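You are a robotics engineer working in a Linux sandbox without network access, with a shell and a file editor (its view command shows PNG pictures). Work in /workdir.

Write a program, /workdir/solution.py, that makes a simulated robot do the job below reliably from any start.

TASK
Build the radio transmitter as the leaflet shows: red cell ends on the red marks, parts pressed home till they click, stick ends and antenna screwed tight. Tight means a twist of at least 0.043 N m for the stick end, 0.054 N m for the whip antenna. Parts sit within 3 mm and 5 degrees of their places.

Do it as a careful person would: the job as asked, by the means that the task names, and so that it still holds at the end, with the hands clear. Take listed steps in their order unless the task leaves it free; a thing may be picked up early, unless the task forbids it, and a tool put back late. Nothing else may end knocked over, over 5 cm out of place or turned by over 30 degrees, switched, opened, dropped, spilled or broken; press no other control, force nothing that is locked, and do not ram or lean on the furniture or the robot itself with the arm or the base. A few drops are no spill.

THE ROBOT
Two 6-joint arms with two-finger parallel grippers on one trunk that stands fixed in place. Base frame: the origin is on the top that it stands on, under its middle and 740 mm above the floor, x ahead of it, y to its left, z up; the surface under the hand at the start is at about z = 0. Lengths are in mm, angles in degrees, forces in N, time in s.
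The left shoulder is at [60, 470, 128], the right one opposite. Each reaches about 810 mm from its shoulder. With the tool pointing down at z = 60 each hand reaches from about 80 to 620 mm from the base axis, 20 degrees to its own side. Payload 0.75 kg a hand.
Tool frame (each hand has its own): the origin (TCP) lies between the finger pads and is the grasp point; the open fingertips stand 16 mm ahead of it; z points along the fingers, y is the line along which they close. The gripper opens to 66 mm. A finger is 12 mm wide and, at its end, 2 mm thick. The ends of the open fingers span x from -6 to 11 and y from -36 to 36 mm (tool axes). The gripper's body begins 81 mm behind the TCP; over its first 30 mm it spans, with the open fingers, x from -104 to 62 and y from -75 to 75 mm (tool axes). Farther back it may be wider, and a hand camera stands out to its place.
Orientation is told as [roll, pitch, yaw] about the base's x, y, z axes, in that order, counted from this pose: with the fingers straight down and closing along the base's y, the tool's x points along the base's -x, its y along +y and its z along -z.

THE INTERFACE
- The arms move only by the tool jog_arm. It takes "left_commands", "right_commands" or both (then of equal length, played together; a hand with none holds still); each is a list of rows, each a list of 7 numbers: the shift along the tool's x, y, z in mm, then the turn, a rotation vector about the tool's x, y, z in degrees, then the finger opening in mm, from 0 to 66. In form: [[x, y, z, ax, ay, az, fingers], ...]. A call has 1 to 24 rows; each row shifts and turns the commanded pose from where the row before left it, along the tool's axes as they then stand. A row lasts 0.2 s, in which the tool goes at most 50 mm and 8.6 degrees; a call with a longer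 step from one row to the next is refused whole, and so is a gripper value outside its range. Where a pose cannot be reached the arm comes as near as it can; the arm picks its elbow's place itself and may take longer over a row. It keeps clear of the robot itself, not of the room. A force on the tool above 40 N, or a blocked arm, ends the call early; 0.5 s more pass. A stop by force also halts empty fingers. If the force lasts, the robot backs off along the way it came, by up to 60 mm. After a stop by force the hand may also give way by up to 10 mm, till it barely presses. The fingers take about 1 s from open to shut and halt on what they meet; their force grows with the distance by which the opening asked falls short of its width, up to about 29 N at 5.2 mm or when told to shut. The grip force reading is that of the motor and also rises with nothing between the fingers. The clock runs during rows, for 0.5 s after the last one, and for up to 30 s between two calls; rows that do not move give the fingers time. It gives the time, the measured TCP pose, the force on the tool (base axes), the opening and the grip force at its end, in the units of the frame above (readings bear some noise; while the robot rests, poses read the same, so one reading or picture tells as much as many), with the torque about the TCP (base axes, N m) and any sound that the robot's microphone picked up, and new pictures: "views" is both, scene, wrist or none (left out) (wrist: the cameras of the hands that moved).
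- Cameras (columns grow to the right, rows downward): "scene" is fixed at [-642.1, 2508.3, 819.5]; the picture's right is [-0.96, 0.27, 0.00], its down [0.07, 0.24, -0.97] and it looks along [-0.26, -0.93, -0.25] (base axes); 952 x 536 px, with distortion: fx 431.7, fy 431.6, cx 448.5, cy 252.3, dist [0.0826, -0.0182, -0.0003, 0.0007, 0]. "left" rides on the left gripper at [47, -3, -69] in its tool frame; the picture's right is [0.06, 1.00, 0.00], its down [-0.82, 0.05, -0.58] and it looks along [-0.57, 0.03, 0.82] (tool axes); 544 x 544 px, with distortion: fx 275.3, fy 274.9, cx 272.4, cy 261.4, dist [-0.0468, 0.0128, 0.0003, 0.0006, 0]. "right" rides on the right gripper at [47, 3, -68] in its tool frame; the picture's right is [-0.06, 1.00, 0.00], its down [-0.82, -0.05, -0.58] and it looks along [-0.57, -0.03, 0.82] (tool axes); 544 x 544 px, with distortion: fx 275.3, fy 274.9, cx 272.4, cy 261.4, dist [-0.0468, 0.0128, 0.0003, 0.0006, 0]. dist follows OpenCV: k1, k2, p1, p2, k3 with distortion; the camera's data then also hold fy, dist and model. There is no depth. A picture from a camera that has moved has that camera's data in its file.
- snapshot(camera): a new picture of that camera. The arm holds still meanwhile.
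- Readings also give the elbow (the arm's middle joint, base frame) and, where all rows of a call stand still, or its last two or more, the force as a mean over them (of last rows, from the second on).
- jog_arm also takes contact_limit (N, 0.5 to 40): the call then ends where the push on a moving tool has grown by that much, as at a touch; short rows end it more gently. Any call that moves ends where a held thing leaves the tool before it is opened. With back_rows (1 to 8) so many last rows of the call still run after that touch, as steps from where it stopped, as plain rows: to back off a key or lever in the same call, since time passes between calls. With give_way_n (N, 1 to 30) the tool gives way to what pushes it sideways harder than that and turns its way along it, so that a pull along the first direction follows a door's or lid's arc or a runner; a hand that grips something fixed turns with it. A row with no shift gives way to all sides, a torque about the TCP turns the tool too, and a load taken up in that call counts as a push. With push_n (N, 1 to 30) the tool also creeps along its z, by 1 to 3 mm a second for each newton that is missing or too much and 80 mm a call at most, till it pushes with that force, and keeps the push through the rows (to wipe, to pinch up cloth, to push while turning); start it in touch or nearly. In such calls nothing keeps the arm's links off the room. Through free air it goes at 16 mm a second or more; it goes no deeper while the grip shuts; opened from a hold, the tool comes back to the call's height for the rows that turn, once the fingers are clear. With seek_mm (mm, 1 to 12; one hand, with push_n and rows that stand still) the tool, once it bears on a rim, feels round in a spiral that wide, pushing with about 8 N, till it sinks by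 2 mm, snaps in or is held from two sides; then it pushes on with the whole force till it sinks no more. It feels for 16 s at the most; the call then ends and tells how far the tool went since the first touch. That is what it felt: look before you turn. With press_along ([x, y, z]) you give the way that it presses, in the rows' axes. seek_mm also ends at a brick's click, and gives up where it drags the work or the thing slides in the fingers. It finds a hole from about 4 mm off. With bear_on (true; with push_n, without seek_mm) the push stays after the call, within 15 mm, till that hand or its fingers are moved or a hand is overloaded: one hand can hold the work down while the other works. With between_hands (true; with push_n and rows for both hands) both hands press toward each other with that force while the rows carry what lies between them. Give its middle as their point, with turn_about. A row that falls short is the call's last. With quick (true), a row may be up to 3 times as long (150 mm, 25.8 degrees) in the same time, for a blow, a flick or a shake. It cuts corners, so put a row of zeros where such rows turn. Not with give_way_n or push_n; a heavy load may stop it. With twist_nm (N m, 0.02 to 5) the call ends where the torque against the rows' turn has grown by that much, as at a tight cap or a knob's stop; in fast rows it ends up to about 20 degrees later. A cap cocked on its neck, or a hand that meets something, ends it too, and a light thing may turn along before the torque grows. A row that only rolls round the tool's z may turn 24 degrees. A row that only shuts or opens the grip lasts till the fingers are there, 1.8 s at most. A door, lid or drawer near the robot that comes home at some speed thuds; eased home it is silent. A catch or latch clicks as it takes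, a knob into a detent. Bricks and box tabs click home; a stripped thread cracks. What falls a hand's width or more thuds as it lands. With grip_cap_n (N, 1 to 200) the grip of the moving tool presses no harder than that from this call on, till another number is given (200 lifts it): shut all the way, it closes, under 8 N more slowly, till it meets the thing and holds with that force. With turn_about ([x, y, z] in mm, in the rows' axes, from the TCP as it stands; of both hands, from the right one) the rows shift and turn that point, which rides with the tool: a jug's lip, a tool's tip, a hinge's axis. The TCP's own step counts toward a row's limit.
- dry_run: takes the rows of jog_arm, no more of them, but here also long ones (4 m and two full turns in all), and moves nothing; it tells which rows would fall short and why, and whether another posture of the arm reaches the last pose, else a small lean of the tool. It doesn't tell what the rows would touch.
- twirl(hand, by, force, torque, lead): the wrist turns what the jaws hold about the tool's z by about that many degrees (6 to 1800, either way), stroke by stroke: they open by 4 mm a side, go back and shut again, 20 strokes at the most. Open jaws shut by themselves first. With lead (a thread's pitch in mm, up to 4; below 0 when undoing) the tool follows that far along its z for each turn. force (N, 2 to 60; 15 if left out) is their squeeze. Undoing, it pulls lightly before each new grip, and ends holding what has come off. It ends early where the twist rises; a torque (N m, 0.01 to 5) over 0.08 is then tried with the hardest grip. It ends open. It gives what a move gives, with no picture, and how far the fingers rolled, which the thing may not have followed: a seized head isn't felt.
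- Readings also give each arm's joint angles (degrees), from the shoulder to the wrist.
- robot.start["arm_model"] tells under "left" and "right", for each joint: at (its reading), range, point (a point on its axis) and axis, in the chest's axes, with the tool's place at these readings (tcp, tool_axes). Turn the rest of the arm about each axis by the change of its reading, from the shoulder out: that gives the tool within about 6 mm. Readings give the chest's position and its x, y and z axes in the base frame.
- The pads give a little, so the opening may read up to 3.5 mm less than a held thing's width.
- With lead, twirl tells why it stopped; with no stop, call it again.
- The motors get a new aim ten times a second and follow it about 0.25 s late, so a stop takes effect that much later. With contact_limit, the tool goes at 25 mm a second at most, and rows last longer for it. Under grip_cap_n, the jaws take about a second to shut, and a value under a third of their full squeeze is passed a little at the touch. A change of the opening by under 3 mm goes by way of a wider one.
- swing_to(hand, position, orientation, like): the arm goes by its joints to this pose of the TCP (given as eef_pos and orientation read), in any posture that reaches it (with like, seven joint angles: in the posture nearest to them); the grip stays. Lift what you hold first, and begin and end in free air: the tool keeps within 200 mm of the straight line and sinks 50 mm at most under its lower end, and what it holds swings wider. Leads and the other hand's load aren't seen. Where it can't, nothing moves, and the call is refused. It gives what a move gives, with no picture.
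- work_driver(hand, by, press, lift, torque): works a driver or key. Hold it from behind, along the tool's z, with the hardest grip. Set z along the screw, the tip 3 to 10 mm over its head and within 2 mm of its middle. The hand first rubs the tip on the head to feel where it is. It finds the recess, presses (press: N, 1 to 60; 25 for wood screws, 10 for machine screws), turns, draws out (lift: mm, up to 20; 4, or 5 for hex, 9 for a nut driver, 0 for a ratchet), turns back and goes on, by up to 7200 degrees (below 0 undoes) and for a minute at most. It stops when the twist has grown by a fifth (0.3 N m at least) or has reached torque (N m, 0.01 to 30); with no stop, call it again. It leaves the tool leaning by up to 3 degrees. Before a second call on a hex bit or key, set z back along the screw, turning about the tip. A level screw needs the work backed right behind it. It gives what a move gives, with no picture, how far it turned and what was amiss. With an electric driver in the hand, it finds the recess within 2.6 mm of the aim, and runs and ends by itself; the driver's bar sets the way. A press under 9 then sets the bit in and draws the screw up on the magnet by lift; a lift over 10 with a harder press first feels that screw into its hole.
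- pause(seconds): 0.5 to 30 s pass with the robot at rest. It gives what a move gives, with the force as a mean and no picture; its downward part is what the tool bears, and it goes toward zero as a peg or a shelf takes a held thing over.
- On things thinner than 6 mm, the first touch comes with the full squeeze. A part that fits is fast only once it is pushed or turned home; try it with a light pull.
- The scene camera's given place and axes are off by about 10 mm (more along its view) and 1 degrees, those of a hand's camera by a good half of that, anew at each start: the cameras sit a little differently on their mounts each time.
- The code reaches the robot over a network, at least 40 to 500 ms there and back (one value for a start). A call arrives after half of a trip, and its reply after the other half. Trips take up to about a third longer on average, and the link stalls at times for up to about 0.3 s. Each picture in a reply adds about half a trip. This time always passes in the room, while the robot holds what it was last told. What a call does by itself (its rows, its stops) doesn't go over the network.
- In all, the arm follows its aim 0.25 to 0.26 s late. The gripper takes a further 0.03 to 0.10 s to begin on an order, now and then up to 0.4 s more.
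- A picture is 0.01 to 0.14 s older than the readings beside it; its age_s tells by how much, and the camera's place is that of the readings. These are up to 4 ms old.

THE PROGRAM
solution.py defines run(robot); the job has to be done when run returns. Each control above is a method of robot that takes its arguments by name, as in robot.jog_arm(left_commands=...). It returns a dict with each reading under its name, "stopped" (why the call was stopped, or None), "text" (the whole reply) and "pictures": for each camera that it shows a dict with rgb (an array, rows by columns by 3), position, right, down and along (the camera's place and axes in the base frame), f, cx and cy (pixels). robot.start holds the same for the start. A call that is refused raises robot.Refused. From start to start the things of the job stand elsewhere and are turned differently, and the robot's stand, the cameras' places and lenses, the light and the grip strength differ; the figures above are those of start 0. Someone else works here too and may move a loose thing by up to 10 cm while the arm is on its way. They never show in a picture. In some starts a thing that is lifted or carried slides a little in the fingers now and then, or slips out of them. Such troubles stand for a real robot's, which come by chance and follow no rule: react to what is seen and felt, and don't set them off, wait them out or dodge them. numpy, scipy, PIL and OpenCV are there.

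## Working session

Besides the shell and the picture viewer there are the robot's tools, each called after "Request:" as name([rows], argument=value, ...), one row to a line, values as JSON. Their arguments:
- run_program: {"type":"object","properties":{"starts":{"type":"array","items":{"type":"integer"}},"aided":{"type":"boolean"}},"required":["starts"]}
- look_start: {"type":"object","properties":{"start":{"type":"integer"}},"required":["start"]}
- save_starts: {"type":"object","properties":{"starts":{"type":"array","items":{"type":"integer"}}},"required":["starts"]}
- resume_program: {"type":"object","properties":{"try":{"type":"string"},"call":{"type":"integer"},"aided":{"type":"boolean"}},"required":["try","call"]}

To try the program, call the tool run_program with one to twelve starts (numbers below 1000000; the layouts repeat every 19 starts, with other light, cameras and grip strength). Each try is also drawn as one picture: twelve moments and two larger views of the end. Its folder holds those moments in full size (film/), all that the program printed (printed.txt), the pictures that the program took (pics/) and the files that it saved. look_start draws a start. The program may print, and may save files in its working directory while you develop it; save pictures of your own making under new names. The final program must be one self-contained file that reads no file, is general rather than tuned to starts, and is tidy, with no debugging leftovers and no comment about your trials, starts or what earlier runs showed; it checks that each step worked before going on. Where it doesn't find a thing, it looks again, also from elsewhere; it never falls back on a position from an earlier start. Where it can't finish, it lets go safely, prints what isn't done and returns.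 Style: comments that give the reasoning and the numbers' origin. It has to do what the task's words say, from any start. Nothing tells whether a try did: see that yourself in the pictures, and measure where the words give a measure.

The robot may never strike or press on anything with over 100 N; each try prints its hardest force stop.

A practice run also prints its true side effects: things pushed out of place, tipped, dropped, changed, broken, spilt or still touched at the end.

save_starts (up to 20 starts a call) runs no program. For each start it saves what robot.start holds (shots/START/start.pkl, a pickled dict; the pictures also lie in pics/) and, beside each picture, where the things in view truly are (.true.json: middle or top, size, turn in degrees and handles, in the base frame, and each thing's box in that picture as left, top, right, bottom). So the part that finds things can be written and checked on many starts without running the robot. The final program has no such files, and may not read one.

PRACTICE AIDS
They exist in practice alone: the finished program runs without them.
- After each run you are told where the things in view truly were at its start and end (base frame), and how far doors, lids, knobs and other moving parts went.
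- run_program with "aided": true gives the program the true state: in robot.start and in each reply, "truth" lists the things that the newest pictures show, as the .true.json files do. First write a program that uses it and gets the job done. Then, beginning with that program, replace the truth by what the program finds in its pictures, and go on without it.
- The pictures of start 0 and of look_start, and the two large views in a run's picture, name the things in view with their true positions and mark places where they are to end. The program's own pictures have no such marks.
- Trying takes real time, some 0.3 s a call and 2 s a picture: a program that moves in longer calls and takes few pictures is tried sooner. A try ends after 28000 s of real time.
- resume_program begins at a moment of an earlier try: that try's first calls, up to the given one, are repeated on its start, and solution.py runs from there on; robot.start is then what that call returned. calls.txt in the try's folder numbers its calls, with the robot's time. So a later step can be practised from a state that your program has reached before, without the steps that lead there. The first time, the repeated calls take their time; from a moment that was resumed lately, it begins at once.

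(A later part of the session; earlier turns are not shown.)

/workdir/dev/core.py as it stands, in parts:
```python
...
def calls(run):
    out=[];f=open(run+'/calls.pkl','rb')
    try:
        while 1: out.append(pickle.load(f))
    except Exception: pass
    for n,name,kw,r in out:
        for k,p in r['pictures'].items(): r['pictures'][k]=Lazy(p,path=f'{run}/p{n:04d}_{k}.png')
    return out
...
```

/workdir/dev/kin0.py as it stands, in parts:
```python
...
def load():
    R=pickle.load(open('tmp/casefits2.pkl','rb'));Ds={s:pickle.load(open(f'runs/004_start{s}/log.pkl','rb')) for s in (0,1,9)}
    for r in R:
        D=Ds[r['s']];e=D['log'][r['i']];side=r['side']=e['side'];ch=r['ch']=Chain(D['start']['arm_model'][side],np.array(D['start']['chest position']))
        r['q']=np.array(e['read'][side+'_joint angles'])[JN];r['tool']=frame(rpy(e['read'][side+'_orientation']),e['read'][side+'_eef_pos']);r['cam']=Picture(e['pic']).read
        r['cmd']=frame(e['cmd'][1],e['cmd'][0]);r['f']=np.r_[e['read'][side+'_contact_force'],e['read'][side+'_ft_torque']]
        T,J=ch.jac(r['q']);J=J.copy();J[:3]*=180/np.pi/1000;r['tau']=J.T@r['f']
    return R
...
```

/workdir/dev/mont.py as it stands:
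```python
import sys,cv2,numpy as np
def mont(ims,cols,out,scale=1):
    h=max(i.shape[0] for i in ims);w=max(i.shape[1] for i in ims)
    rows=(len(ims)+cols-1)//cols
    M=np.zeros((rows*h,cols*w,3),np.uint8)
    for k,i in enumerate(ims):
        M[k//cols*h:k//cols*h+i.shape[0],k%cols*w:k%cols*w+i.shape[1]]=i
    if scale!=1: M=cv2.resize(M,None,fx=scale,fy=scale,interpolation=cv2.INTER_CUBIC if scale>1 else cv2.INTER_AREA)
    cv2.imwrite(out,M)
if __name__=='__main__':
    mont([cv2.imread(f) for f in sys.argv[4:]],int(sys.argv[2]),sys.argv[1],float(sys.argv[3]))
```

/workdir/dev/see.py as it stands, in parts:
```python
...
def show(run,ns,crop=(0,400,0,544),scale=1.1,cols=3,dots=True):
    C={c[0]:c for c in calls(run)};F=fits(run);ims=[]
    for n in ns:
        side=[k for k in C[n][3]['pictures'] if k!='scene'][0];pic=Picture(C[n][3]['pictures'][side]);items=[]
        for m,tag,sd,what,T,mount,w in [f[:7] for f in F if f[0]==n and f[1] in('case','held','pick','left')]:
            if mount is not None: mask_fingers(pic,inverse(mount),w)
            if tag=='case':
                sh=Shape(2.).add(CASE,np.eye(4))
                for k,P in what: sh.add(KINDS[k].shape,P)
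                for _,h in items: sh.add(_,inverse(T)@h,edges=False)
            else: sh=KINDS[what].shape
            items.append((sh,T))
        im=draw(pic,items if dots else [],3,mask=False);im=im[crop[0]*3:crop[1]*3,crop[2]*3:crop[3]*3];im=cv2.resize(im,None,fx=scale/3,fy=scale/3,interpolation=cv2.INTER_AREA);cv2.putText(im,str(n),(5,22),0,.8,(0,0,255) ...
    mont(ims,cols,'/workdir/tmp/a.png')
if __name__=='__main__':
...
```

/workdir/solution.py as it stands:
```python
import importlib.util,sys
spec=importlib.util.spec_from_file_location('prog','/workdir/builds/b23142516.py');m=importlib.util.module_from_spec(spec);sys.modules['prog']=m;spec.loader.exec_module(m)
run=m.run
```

```bash
cd /workdir/dev; cat > t11.py <<'E'
from core import *
for run in sorted(glob.glob('/workdir/runs/017*')):
    o=pickle.load(open(run+'/w.pkl','rb'))
    for s in('left','right'):
        for r in(560,480,330):
            for name in('w1','w2','all','j2'):
                L=np.array([x[3] for x in o if x[:3]==(s,r,name)]);M=np.array([x[4] for x in o if x[:3]==(s,r,name)])
                if name=='j2': print('    j2 moves',M[:,1],'others max',np.abs(M).max(0))
                elif name!='w2' or r==480: print(run[-6:],s[0],r,name,'mean',L.mean(0),'sd',L.std(0))
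E
python t11.py
```

```text
start0 l 560 w1 mean [ 0.02 -1.04 -0.07 -0.05 -0.24 -0.16] sd [0.02 0.17 0.46 0.13 0.39 0.11]
start0 l 560 all mean [-0.19 -0.42 -0.24 -0.18  0.01 -0.14] sd [0.05 0.25 0.56 0.1  0.34 0.08]
    j2 moves [0.53 0.37 0.23] others max [0.06 0.53 0.61 0.14 0.25 0.14]
start0 l 480 w1 mean [ 0.14 -1.39 -0.09 -0.17 -0.36 -0.11] sd [0.06 0.03 0.17 0.05 0.32 0.12]
start0 l 480 w2 mean [ 0.1  -1.31 -0.35 -0.11 -0.15 -0.01] sd [0.02 0.03 0.08 0.06 0.18 0.14]
start0 l 480 all mean [-0.15 -0.33  0.   -0.15  0.08 -0.1 ] sd [0.07 0.11 0.19 0.08 0.17 0.06]
    j2 moves [0.45 0.37 0.32] others max [0.17 0.45 0.35 0.05 0.24 0.18]
start0 l 330 w1 mean [ 0.09 -0.43 -0.14 -0.1  -0.11 -0.08] sd [0.03 0.05 0.02 0.06 0.13 0.09]
start0 l 330 all mean [-0.1  -0.07 -0.08 -0.09 -0.02 -0.1 ] sd [0.06 0.12 0.08 0.1  0.09 0.18]
    j2 moves [0.51 0.64 0.31] others max [0.06 0.64 0.09 0.01 0.15 0.06]
start0 r 560 w1 mean [ 0.08 -1.04  0.19 -0.14 -0.6  -0.25] sd [0.02 0.05 0.16 0.08 0.15 0.04]
start0 r 560 all mean [-0.07 -0.29 -0.53 -0.18  0.05 -0.05] sd [0.07 0.46 0.7  0.05 0.42 0.18]
    j2 moves [0.73 0.78 0.51] others max [0.02 0.78 0.41 0.31 0.34 0.04]
start0 r 480 w1 mean [ 0.06 -1.16 -0.07 -0.14 -0.27 -0.06] sd [0.02 0.01 0.05 0.08 0.19 0.12]
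start0 r 480 w2 mean [ 0.06 -1.19 -0.04 -0.2  -0.41  0.12] sd [0.02 0.02 0.03 0.14 0.16 0.1 ]
start0 r 480 all mean [ 0.   -0.45  0.12 -0.28 -0.1   0.22] sd [0.08 0.17 0.33 0.08 0.23 0.1 ]
    j2 moves [0.6  0.7  0.53] others max [0.05 0.7  0.05 0.08 0.12 0.06]
start0 r 330 w1 mean [ 0.18 -0.39 -0.25 -0.13 -0.16  0.14] sd [0.12 0.07 0.02 0.05 0.19 0.19]
start0 r 330 all mean [ 0.04 -0.23 -0.15 -0.14  0.17  0.1 ] sd [0.05 0.13 0.13 0.11 0.17 0.12]
    j2 moves [0.78 0.22 0.73] others max [0.07 0.78 0.08 0.08 0.12 0.16]
start3 l 560 w1 mean [-0.04 -1.26  0.21 -0.07 -0.56 -0.15] sd [0.01 0.04 0.43 0.03 0.22 0.14]
start3 l 560 all mean [-0.14 -0.19 -0.55 -0.19  0.03 -0.15] sd [0.08 0.33 0.86 0.11 0.44 0.19]
    j2 moves [1.37 0.03 0.75] others max [0.04 1.37 1.52 0.04 1.04 0.45]
start3 l 480 w1 mean [-0.06 -1.21 -0.27 -0.14 -0.39 -0.21] sd [0.03 0.02 0.03 0.12 0.23 0.14]
start3 l 480 w2 mean [-0.03 -1.17 -0.18 -0.2  -0.34 -0.26] sd [0.02 0.02 0.05 0.08 0.17 0.07]
start3 l 480 all mean [-0.09 -0.39  0.16 -0.   -0.07 -0.06] sd [0.06 0.08 0.21 0.08 0.23 0.13]
    j2 moves [0.59 0.28 0.33] others max [0.01 0.59 0.28 0.02 0.2  0.01]
start3 l 330 w1 mean [ 0.03 -0.26 -0.01 -0.08 -0.31 -0.43] sd [0.1  0.06 0.05 0.08 0.12 0.18]
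start3 l 330 all mean [-0.34 -0.13  0.02 -0.13 -0.01 -0.34] sd [0.13 0.08 0.15 0.14 0.17 0.19]
    j2 moves [0.51 0.11 0.56] others max [0.05 0.56 0.09 0.22 0.11 0.13]
start3 r 560 w1 mean [ 0.03 -1.21  0.35  0.04 -0.66 -0.14] sd [0.02 0.09 0.44 0.1  0.35 0.13]
start3 r 560 all mean [ 0.02 -0.59  0.08 -0.12 -0.13 -0.09] sd [0.07 0.17 0.41 0.11 0.25 0.1 ]
    j2 moves [0.71 0.23 0.73] others max [0.12 0.73 0.25 0.24 0.41 0.4 ]
start3 r 480 w1 mean [ 0.08 -1.11 -0.09 -0.07 -0.4  -0.15] sd [0.01 0.04 0.21 0.09 0.13 0.14]
start3 r 480 w2 mean [ 0.03 -1.13 -0.14 -0.16 -0.31 -0.07] sd [0.01 0.03 0.06 0.12 0.09 0.25]
start3 r 480 all mean [-0.04 -0.5   0.01 -0.14 -0.01 -0.06] sd [0.11 0.2  0.27 0.05 0.24 0.24]
    j2 moves [0.45 0.4  0.48] others max [0.02 0.48 0.32 0.02 0.36 0.02]
start3 r 330 w1 mean [ 0.22 -0.51 -0.04 -0.1  -0.11  0.06] sd [0.06 0.04 0.04 0.01 0.04 0.18]
start3 r 330 all mean [ 0.06 -0.12 -0.18 -0.14  0.09  0.06] sd [0.08 0.06 0.15 0.06 0.18 0.1 ]
    j2 moves [0.65 0.37 0.59] others max [0.05 0.65 0.17 0.2  0.27 0.15]
```

```bash
cd /workdir/dev; python - <<'E'
from see import *
C=calls('/workdir/runs/016_start0');print([(c[0],list(c[3]['pictures'])) for c in C if c[3]['pictures']])
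P={c[0]:c for c in C}
def im(n,box,k): 
    s=list(P[n][3]['pictures'])[0];a=cv2.imread(f'/workdir/runs/016_start0/p{n:04d}_{s}.png')[box[0]:box[1],box[2]:box[3]];a=(255*(a/255)**.7).astype(np.uint8);a=cv2.resize(a,None,fx=k,fy=k,interpolation=cv2.INTER_CUBIC);cv2.putText(a,str(n),(5,22),0,.8,(0,0,255),2);return a
ns=[c[0] for c in C if c[3]['pictures']]
mont([im(n,(80,380,197,347),1.7) for n in ns[1:7]],6,'/workdir/tmp/a.png')
E
```

```text
[(329, ['left']), (331, ['right']), (337, ['right']), (338, ['right']), (344, ['right']), (346, ['left']), (355, ['left']), (356, ['left']), (357, ['left']), (358, ['left']), (359, ['left']), (362, ['left']), (364, ['left']), (367, ['left']), (369, ['left']), (370, ['left'])]
```

View /workdir/tmp/a.png

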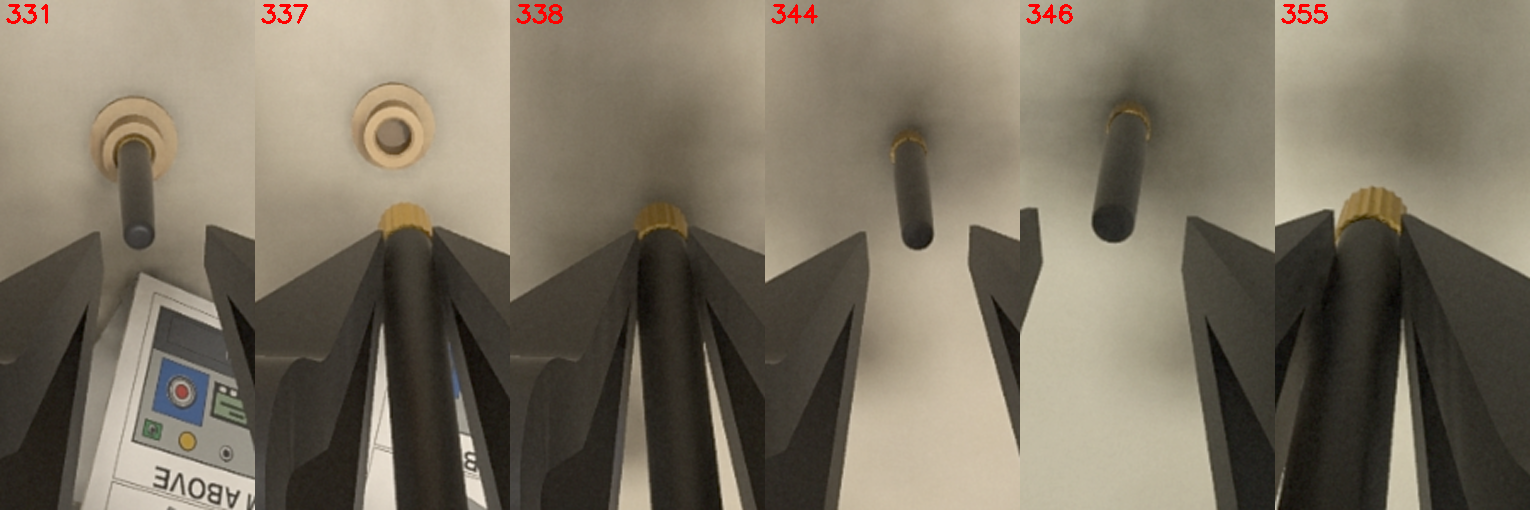

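```bash
cd /workdir; ls; ls src dev runs; wc -l src/*; cat dev/build.sh; cat dev/proxy.py
```

```text
__pycache__
builds
dev
pics
runs
shots
solution.py
src
start0
tmp
dev:
ba0.py
build.sh
case0.py
case1.py
case2.py
case3.py
core.py
fing0.py
fing1.py
fr0.py
fr1.py
fr2.py
gaps.py
kin0.py
kin1.py
lay.py
lg.sh
lib0.py
lib1.py
mont.py
parts0.py
proxy.py
see.py
src_v1
t1.py
t10.py
t11.py
t2.py
t3.py
t4.py
t5.py
t6.py
t7.py
t8.py
t9.py
vis0.py
x1.py
x2.py
x3.py
x4.py
x5.py
xlib.py

runs:
002_start15
003_start0
004_start0
004_start1
004_start9
005_start0
005_start3
006_start0
007_start0
008_start0
009_start0
010_start0
011_start0
012_start0
013_start0
014_start0
015_start0
016_start0
017_start0
017_start3

src:
a_geometry.py
b_vision.py
c_shapes.py
d_chain.py
e_arm.py
f_survey.py
g_table.py
h_plan.py
j_job.py
   94 src/a_geometry.py
  295 src/b_vision.py
  160 src/c_shapes.py
  127 src/d_chain.py
  193 src/e_arm.py
    5 src/f_survey.py
   56 src/g_table.py
  138 src/h_plan.py
  255 src/j_job.py
 1323 total
#!/bin/bash
# usage: build.sh experiment.py [python lines]   (development wrapper: the program is loaded as module "prog")
cd /workdir; B=builds/b$(date +%d%H%M%S).py; (cat src/[a-y]_*.py dev/proxy.py; echo "$2"; cat $1) > $B; python -m py_compile $B || exit 1
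cat > solution.py <<F
import importlib.util,sys
spec=importlib.util.spec_from_file_location('prog','/workdir/$B');m=importlib.util.module_from_spec(spec);sys.modules['prog']=m;spec.loader.exec_module(m)
run=m.run
F
import pickle,time,sys
np.set_printoptions(precision=2,suppress=True,linewidth=190)
PROXY=None
def the_proxy(): return PROXY
class Proxy:
    def __init__(s,robot,n=0):
        global PROXY;PROXY=s
        s.r=robot;s.start=robot.start;s.Refused=robot.Refused;s.n=n;s.f=open('calls.pkl','wb');s.log=open('log.txt','w');s.t0=time.time();s.dump('start',{},robot.start)
    def __reduce__(s): return the_proxy,()
    def dump(s,name,kw,r):
        r=dict(r)
        for k,p in (r.get('pictures') or {}).items():
            if k!='scene': cv2.imwrite(f'p{s.n:04d}_{k}.png',p['rgb'][...,::-1])
        r['pictures']={k:{a:b for a,b in p.items() if a!='rgb'} for k,p in (r.get('pictures') or {}).items()};pickle.dump((s.n,name,kw,r),s.f);s.f.flush()
    def say(s,*a):
        print('[%d %.0fs]'%(s.n,time.time()-s.t0),*[('%.2f'%x if isinstance(x,float) else x) for x in a],file=s.log);s.log.flush()
    def save(s,obj):
        with open(f'state{s.n}.pkl','wb') as f:
            p=pickle.Pickler(f);p.persistent_id=lambda o:o.name if isinstance(o,Kind) else None;p.dump(obj)
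        s.say('STATE saved')
    def __getattr__(s,name):
        def f(**kw):
            t=time.time();r=getattr(s.r,name)(**kw);s.n+=1;s.dump(name,dict(kw,real=time.time()-t,at=t-s.t0),r)
            if 'text' in r and (extra(r) or r.get('stopped')): s.say('   *',name,r.get('stopped'),extra(r))
            return r
        return f
def say(*a): PROXY.say(*a)
def keep(tag,*items):
    with open('fits.pkl','ab') as f: pickle.dump((PROXY.n,tag,*items),f)
STD=('clock','chest','left_','right_','left joints','right joints','truth')
def extra(r): return [l for l in r['text'].split('\n') if not l.startswith(STD)]

def resume(robot,run,n):
    import glob
    robot=Proxy(robot,n);u=pickle.Unpickler(open(glob.glob(f'/workdir/runs/{run}*')[0]+f'/state{n}.pkl','rb'));u.persistent_load={k.name:k for k in LEAFLET}.get
    return robot,u.load()
```

```bash
cd /workdir; cat src/a_geometry.py src/b_vision.py
```

```text
from dataclasses import dataclass, field
from functools import lru_cache
from itertools import islice, product

import cv2
import numpy as np
from scipy.spatial.transform import Rotation

# ---------------------------------------------------------------- geometry
# Poses are 4x4 matrices; lengths are in mm, angles in degrees, forces in N.

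X, Y, Z = np.eye(3)
FINGERS_DOWN = np.diag([-1.0, 1.0, -1.0])  # the tool's axes at roll = pitch = yaw = 0


def unit(vector):
    vector = np.asarray(vector, float)
    return vector / np.maximum(np.linalg.norm(vector, axis=-1, keepdims=True), 1e-12)


def frame(rotation=np.eye(3), place=(0, 0, 0)):
    pose = np.eye(4)
    pose[:3, :3], pose[:3, 3] = rotation, place
    return pose


def inverse(pose):
    return frame(pose[:3, :3].T, -pose[:3, :3].T @ pose[:3, 3])


def turn(vector):
    return cv2.Rodrigues(np.radians(np.asarray(vector, float)))[0]


def turn_vector(rotation):
    return Rotation.from_matrix(rotation[:3, :3]).as_rotvec(degrees=True)


def step(change):
    """The pose that three shifts and a rotation vector stand for."""
    return frame(turn(change[3:]), change[:3])


def gap(start, end):
    """The step from one pose to another, in the axes of the first."""
    between = inverse(start) @ end
    return np.r_[between[:3, 3], turn_vector(between)]


def apply(pose, points):
    return np.asarray(points, float) @ pose[:3, :3].T + pose[:3, 3]


def level(x, y, z=0.0, yaw=0.0):
    return frame(turn(Z * yaw), (x, y, z))


def yaw_of(pose):
    return np.degrees(np.arctan2(pose[1, 0] - pose[0, 1], pose[0, 0] + pose[1, 1]))


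def lean_of(pose):
    return np.degrees(np.arccos(np.clip(abs(pose[2, 2]), 0, 1)))


def shifted(pose, shift):
    return frame(place=shift) @ pose


def leaned(pose, point, axis, angle):
    """A pose turned about an axis through a point."""
    return frame(turn(unit(axis) * angle), point) @ shifted(pose, -np.asarray(point, float))


def upright(x, y, z, yaw):
    """The tool pointing straight down; at yaw 0 its camera is behind it and looks along the base's x."""
    return frame(turn(Z * yaw) @ FINGERS_DOWN, (x, y, z))


def around(axis, shares):
    """Directions at right angles to an axis, at a column of shares of a full turn."""
    first = unit(np.cross(axis, Y if abs(axis[1]) < 0.9 else X))
    return np.cos(2 * np.pi * shares) * first + np.sin(2 * np.pi * shares) * np.cross(axis, first)


def distance(first, second):
    """How far apart two poses are over the table."""
    return np.linalg.norm(first[:2, 3] - second[:2, 3])


def wrapped(angle, period=360):
    return (angle + period / 2) % period - period / 2


# ---------------------------------------------------------------- pictures
# A tint says how the logarithm of the colour changes on crossing an edge into a thing.  Ratios
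# of colours hardly depend on the light or on a camera's colour cast.

ANY = np.zeros(3)
LIGHT = unit([1, 1, 1])
DARK = -LIGHT
RED = unit([1, -0.6, -0.6])
GREEN = unit([-1, 0.6, -0.1])
YELLOW = unit([0.6, 0.4, -1])
BLUE = unit([-1, -0.1, 0.9])
PURPLE = unit([0.2, -1, 0.7])
BLACK_LEVEL = 20  # added before taking logarithms, so that grain in the dark counts for little


def agreement(change, tint):
    """How strongly a change of log colour speaks for an edge of this tint."""
    return np.where(tint.any(-1), (change * tint).sum(-1), 0.6 * np.linalg.norm(change, axis=-1))


class Picture:
    """One picture of a hand camera.  Its poses are those of things in the camera's frame."""

    def __init__(self, shot):
        self.colours = cv2.GaussianBlur(shot["rgb"].astype(np.float32), (0, 0), 0.7)
        self.focal = np.array([shot["f"], shot["fy"]])
        self.centre = np.array([shot["cx"], shot["cy"]])
        self.distortion = np.array(shot["dist"], float)
        axes = np.array([shot["right"], shot["down"], shot["along"]]).T
        self.read_pose = frame(Rotation.from_matrix(axes).as_matrix(), shot["position"])
        self.free = np.ones(self.colours.shape[:2], np.uint8)  # not covered by the fingers
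        self.camera = None  # the camera's calibrated pose in the base frame

    def project(self, points):
        flat = np.clip(points[..., :2] / np.maximum(points[..., 2:], 1.0), -2, 2)
        k1, k2, p1, p2, k3 = self.distortion
        x, y = flat[..., :1], flat[..., 1:]
        r2 = x * x + y * y
        skew = np.concatenate([2 * p1 * x * y + p2 * (r2 + 2 * x * x),
                               2 * p2 * x * y + p1 * (r2 + 2 * y * y)], -1)
        return (flat * (1 + r2 * (k1 + r2 * (k2 + r2 * k3))) + skew) * self.focal + self.centre

    def rays(self, pixels):
        matrix = np.r_[np.c_[np.diag(self.focal), self.centre], [Z]]
        pixels = np.asarray(pixels, float).reshape(-1, 1, 2)
        flat = cv2.undistortPoints(pixels, matrix, self.distortion)[:, 0]
        return np.c_[flat, np.ones(len(flat))]

    def sample(self, pixels, image=None):
        """Colours at a two-dimensional array of pixels."""
        pixels = pixels.astype(np.float32)
        return cv2.remap(self.colours if image is None else image, pixels[..., 0], pixels[..., 1],
                         cv2.INTER_LINEAR, borderMode=cv2.BORDER_REPLICATE)

    def shows(self, pixels):
        size = np.array(self.free.shape[::-1])
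        inside = ((pixels > 3) & (pixels < size - 4)).all(-1)
        index = np.clip(pixels, 0, size - 1).astype(int)
        return inside & (self.free[index[..., 1], index[..., 0]] > 0)

    def edges(self, pixels, normals, tints, reach):
        """Along each normal, the offset and strength of the likeliest edge within reach."""
        along = np.arange(-reach - 1.5, reach + 1.6, 0.5)
        line = pixels[:, None] + along[:, None] * normals[:, None]
        across = normals[:, None, ::-1] * (-1.2, 1.2)
        profile = (self.sample(line) + self.sample(line + across) + self.sample(line - across)) / 3
        ahead, behind, along = profile[:, 4:], profile[:, :-4], along[2:-2]
        size = np.linalg.norm(ahead - behind, axis=2)
        strength = agreement(np.log((ahead + BLACK_LEVEL) / (behind + BLACK_LEVEL)), tints[:, None])
        peak = (size[:, 1:-1] >= size[:, :-2]) & (size[:, 1:-1] > size[:, 2:])
        nearness = np.exp(-0.5 * (along[1:-1] / (0.8 * reach)) ** 2)
        merit = peak * np.clip(strength[:, 1:-1], 0, 0.5) * nearness
        row, best = np.arange(len(pixels)), merit.argmax(1) + 1
        before, top, after = (size[row, best + k] for k in (-1, 0, 1))
        between = 0.25 * (before - after) / np.minimum(before - 2 * top + after, -1e-6)
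        found = merit[row, best - 1] > 0
        return along[best] + found * between, found * strength[row, best]


# ---------------------------------------------------------------- shapes

class Shape:
    """A thing as the edges to look for and the convex solids that hide edges behind them.

    An edge point is six vectors: place, tangent, the side that the tint is told for, the tint,
    and the normals of the two faces that meet there (equal for a mark on one face).
    """

    PLANES = 12  # every solid is kept as this many half-spaces

    def __init__(self, spacing=1.0):
        self.spacing = spacing
        self.edges = np.zeros((0, 6, 3))
        self.rounds = []  # cones and cylinders, whose outline depends on the eye
        self.solids = np.zeros((0, self.PLANES, 4))

    @staticmethod
    def _stack(*vectors):
        return np.stack(np.broadcast_arrays(*(np.asarray(v, float) for v in vectors)), 1)

    def _spread(self, length):
        count = max(int(length / self.spacing + 0.25), 2)
        return ((np.arange(count) + 1) / (count + 1))[:, None]

    def line(self, start, end, side, tint, faces=(Z, Z)):
        run = np.subtract(end, start)
        points = start + self._spread(np.linalg.norm(run)) * run
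        self.edges = np.r_[self.edges, self._stack(points, unit(run), side, tint, *faces)]

    def patch(self, x, y, z, half_x, half_y, tint):
        """A level rectangle that differs from its surroundings by the tint."""
        for out, half_out, run in ((X, half_x, Y * half_y), (Y, half_y, X * half_x)):
            for sign in (-1, 1):
                middle = np.array([x, y, z]) + sign * half_out * out
                self.line(middle - run, middle + run, -sign * out, tint)

    def ring(self, middle, radius, tint, axis=Z, rim=False):
        """A disc that differs from its surroundings, or the rim at the end of a cylinder."""
        out = around(axis, self._spread(2 * np.pi * radius))
        side, second_face = (-out - axis, out) if rim else (-out, axis)
        points = self._stack(middle + radius * out, np.cross(axis, out), side, tint, axis, second_face)
        self.edges = np.r_[self.edges, points]

    def band(self, middle, radius, tint, axis):
        """A line round a cylinder, beyond which its colour changes by the tint."""
        out = around(axis, self._spread(2 * np.pi * radius))
        self.edges = np.r_[self.edges, self._stack(middle + radius * out, np.cross(axis, out), axis, tint, out, out)]

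    def solid(self, normals, points):
        planes = np.c_[normals, (np.asarray(normals) * points).sum(1)]
        self.solids = np.r_[self.solids, [np.resize(planes, (self.PLANES, 4))]]

    def box(self, xs, ys, zs, tint=None):
        """A block; without a tint it only hides things."""
        low, high = np.sort([xs, ys, zs], axis=1).T
        self.solid(np.r_[np.eye(3), -np.eye(3)], [high] * 3 + [low] * 3)
        if tint is None:
            return
        middle, half = (low + high) / 2, (high - low) / 2
        for run, first, second in ((X, Y, Z), (Y, Z, X), (Z, X, Y)):
            for a, b in product((first, -first), (second, -second)):
                centre = middle + (a + b) * half
                self.line(centre - run * half, centre + run * half, -a - b, tint, (a, b))

    def cone(self, start, end, radii, tint=None, rims=(True, True)):
        """A cylinder or a cone with the given radii at its two ends."""
        start, end = np.array(start, float), np.array(end, float)
        radii = np.broadcast_to(radii, 2)
        axis = unit(end - start)
        out = around(axis, np.linspace(0, 1, self.PLANES - 2, endpoint=False)[:, None])
        slope = (radii[0] - radii[1]) / np.linalg.norm(end - start)
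        # The prism is kept inside the true surface, so that it does not hide its own outline.
        self.solid(np.r_[out + 0.93 * slope * axis, [axis, -axis]],
                   np.r_[start + 0.93 * radii[0] * out, [end, start]])
        if tint is None:
            return
        self.rounds.append((start, end, radii, tint))
        for middle, radius, way, wanted in zip((start, end), radii, (-axis, axis), rims):
            if wanted:
                self.ring(middle, radius, tint, way, rim=True)

    def add(self, other, pose, edges=True):
        """Take in another shape at a pose; without its edges it only hides things."""
        rotation = pose[:3, :3]
        normals = other.solids[..., :3] @ rotation.T
        self.solids = np.r_[self.solids, np.dstack([normals, other.solids[..., 3] + normals @ pose[:3, 3]])]
        if edges:
            moved = other.edges[::max(round(self.spacing / other.spacing), 1)] @ rotation.T
            moved[:, 0] += pose[:3, 3]
            moved[:, 3] = moved[:, 3] @ rotation
            self.edges = np.r_[self.edges, moved]
            self.rounds += [(apply(pose, a), apply(pose, b), r, t) for a, b, r, t in other.rounds]
        return self

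    def _flanks(self, eye):
        """The two lines along which each cone is seen edge on."""
        for start, end, radii, tint in self.rounds:
            axis, length = unit(end - start), np.linalg.norm(end - start)
            height = (eye - start) @ axis
            aside = eye - start - height * axis
            cosine = (radii[0] + (radii[1] - radii[0]) * height / length) / max(np.linalg.norm(aside), 1e-6)
            if abs(cosine) < 0.95:
                for sine in np.sqrt(1 - cosine ** 2) * np.array([-1, 1]):
                    out = cosine * unit(aside) + sine * np.cross(axis, unit(aside))
                    foot, run = start + radii[0] * out, end - start + (radii[1] - radii[0]) * out
                    facing = unit(eye - foot)
                    yield self._stack(foot + self._spread(length) * run, unit(run), -out, tint, facing, facing)

    def hides(self, eye, points):
        """Which of the points lie behind one of the solids."""
        rays = points - eye
        rate = rays @ self.solids[..., :3].reshape(-1, 3).T
        rate = rate.reshape(len(points), len(self.solids), self.PLANES) + 1e-9
        crossing = (self.solids[..., 3] - self.solids[..., :3] @ eye) / rate
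        enter = np.where(rate < 0, crossing, 0).max(2, initial=0)
        leave = np.where(rate > 0, crossing, 1).min(2, initial=1)
        return ((leave - enter) * np.linalg.norm(rays, axis=1)[:, None] > 0.6).any(1)

    def outline(self, picture, pose, clipped=True):
        """The edge points in view: places, pixels, normals in the picture, tints and weights."""
        eye = inverse(pose)[:3, 3]
        edges = np.concatenate([self.edges, *self._flanks(eye)])
        facing = (edges[:, 4:] * unit(eye - edges[:, :1])).sum(2) > 0.08
        seen = apply(pose, edges[:, 0])
        pixels = picture.project(seen)
        keep = facing.any(1) & (seen[:, 2] > 20) & (picture.shows(pixels) if clipped else True)
        keep[keep] = ~self.hides(eye, edges[keep, 0])
        points, tangents, sides, tints, first, second = edges[keep].transpose(1, 0, 2)
        pixels = pixels[keep]
        # Between two faces that are both in view there is only a change of shade.
        crease = facing[keep].all(1) & ((first * second).sum(1) < 0.9)
        run = (picture.project(apply(pose, points + 0.1 * tangents)) - pixels) / 0.1
        normals = unit(run[:, ::-1] * (-1, 1))
        inward = picture.project(apply(pose, points + 0.1 * sides)) - pixels
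        normals *= np.where((normals * inward).sum(1) < 0, -1, 1)[:, None]
        # Points closer than 4 px share their errors, so they share one vote.
        weights = np.minimum(np.linalg.norm(run, axis=1) * self.spacing / 4, 1)
        return points, pixels, normals, tints * ~crease[:, None], weights * np.where(crease, 0.4, 1)


@dataclass
class Fit:
    pose: np.ndarray
    support: float = 0.0  # the share of the expected edges that were found
    votes: float = 0.0  # how much edge that is, in stretches of 4 px
    information: np.ndarray = field(default_factory=lambda: np.zeros((6, 6)))  # about the pose


EDGE_NOISE = 0.5  # px; several times the scatter of one edge point, as neighbours err alike


def edge_equations(picture, shape, pose, reach):
    """Edge points with the pixels where they were found, and how these move with the pose."""
    points, pixels, normals, tints, weights = shape.outline(picture, pose)
    if len(points) < 6:
        return None
    offsets, strength = picture.edges(pixels, normals, tints, reach)
    slope = np.stack([((picture.project(apply(pose, points + 0.05 * axis)) - pixels) * normals).sum(1) / 0.05
                      for axis in (X, Y, Z)], 1)
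    jacobian = np.c_[slope, np.radians(np.cross(points, slope))]
    return points, pixels + offsets[:, None] * normals, normals, jacobian, weights, np.clip(strength / 0.25, 0, 1)


def fit_edges(picture, shape, pose, prior, expected=None, reaches=(6, 4, 2.5, 2)):
    """The pose at which the shape's edges lie best on the picture's.

    The prior is an information matrix, in the shape's axes, about the expected pose.
    """
    expected = pose if expected is None else expected
    for reach in reaches:
        equations = edge_equations(picture, shape, pose, reach)
        if equations is None:
            return Fit(pose)
        points, found, normals, jacobian, weights, clear = equations
        for _ in range(3):
            misses = ((found - picture.project(apply(pose, points))) * normals).sum(1)
            trust = weights * clear / (1 + (3.5 * misses / reach) ** 2) ** 2 / EDGE_NOISE ** 2
            information = jacobian.T @ (jacobian * trust[:, None])
            pull = jacobian.T @ (trust * misses) + prior @ gap(pose, expected)
            pose = pose @ step(np.linalg.solve(information + prior, pull))
    votes = (weights * (np.abs(misses) < 1) * (clear > 0.35)).sum()
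    return Fit(pose, votes / weights.sum(), votes, information)


def grid(*runs):
    """All sums of steps along some directions; a run is (direction, half span, step)."""
    lines = [np.arange(-(span // pitch), span // pitch + 1)[:, None] * pitch * np.asarray(way)
             for way, span, pitch in runs]
    return np.array([sum(steps) for steps in product(*lines)])


def search_edges(picture, shape, poses, shifts, blur, count=3):
    """The few best of some trial poses, each tried with all shifts (in the camera's axes)."""
    logs = cv2.GaussianBlur(np.log(picture.colours + BLACK_LEVEL), (0, 0), 0.5 * blur)
    ranked = []
    for pose in poses:
        points, pixels, normals, tints, weights = shape.outline(picture, pose, clipped=False)
        near = np.flatnonzero((np.abs(pixels - picture.centre) < 1.2 * picture.centre).all(1))
        if len(near) < 6:
            continue
        some = near[::len(near) // 120 + 1]
        moved, inward = picture.project(apply(pose, points[some]) + shifts[:, None]), blur * normals[some]
        change = picture.sample(moved + inward, logs) - picture.sample(moved - inward, logs)
        merit = np.clip(agreement(change, tints[some]), -0.3, 0.6) * picture.shows(moved) @ weights[some]
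        ranked.append((merit.max() * len(near) / len(some), shifted(pose, shifts[merit.argmax()])))
    return [pose for _, pose in sorted(ranked, key=lambda entry: -entry[0])[:count]]


def spread(shifts, turns, axes=np.eye(4)):
    """The information matrix of errors with these standard deviations along and about axes."""
    both = np.kron(np.eye(2), axes[:3, :3])
    deviations = np.r_[np.broadcast_to(shifts, 3), np.broadcast_to(turns, 3)]
    return both @ np.diag(deviations ** -2.0) @ both.T
```

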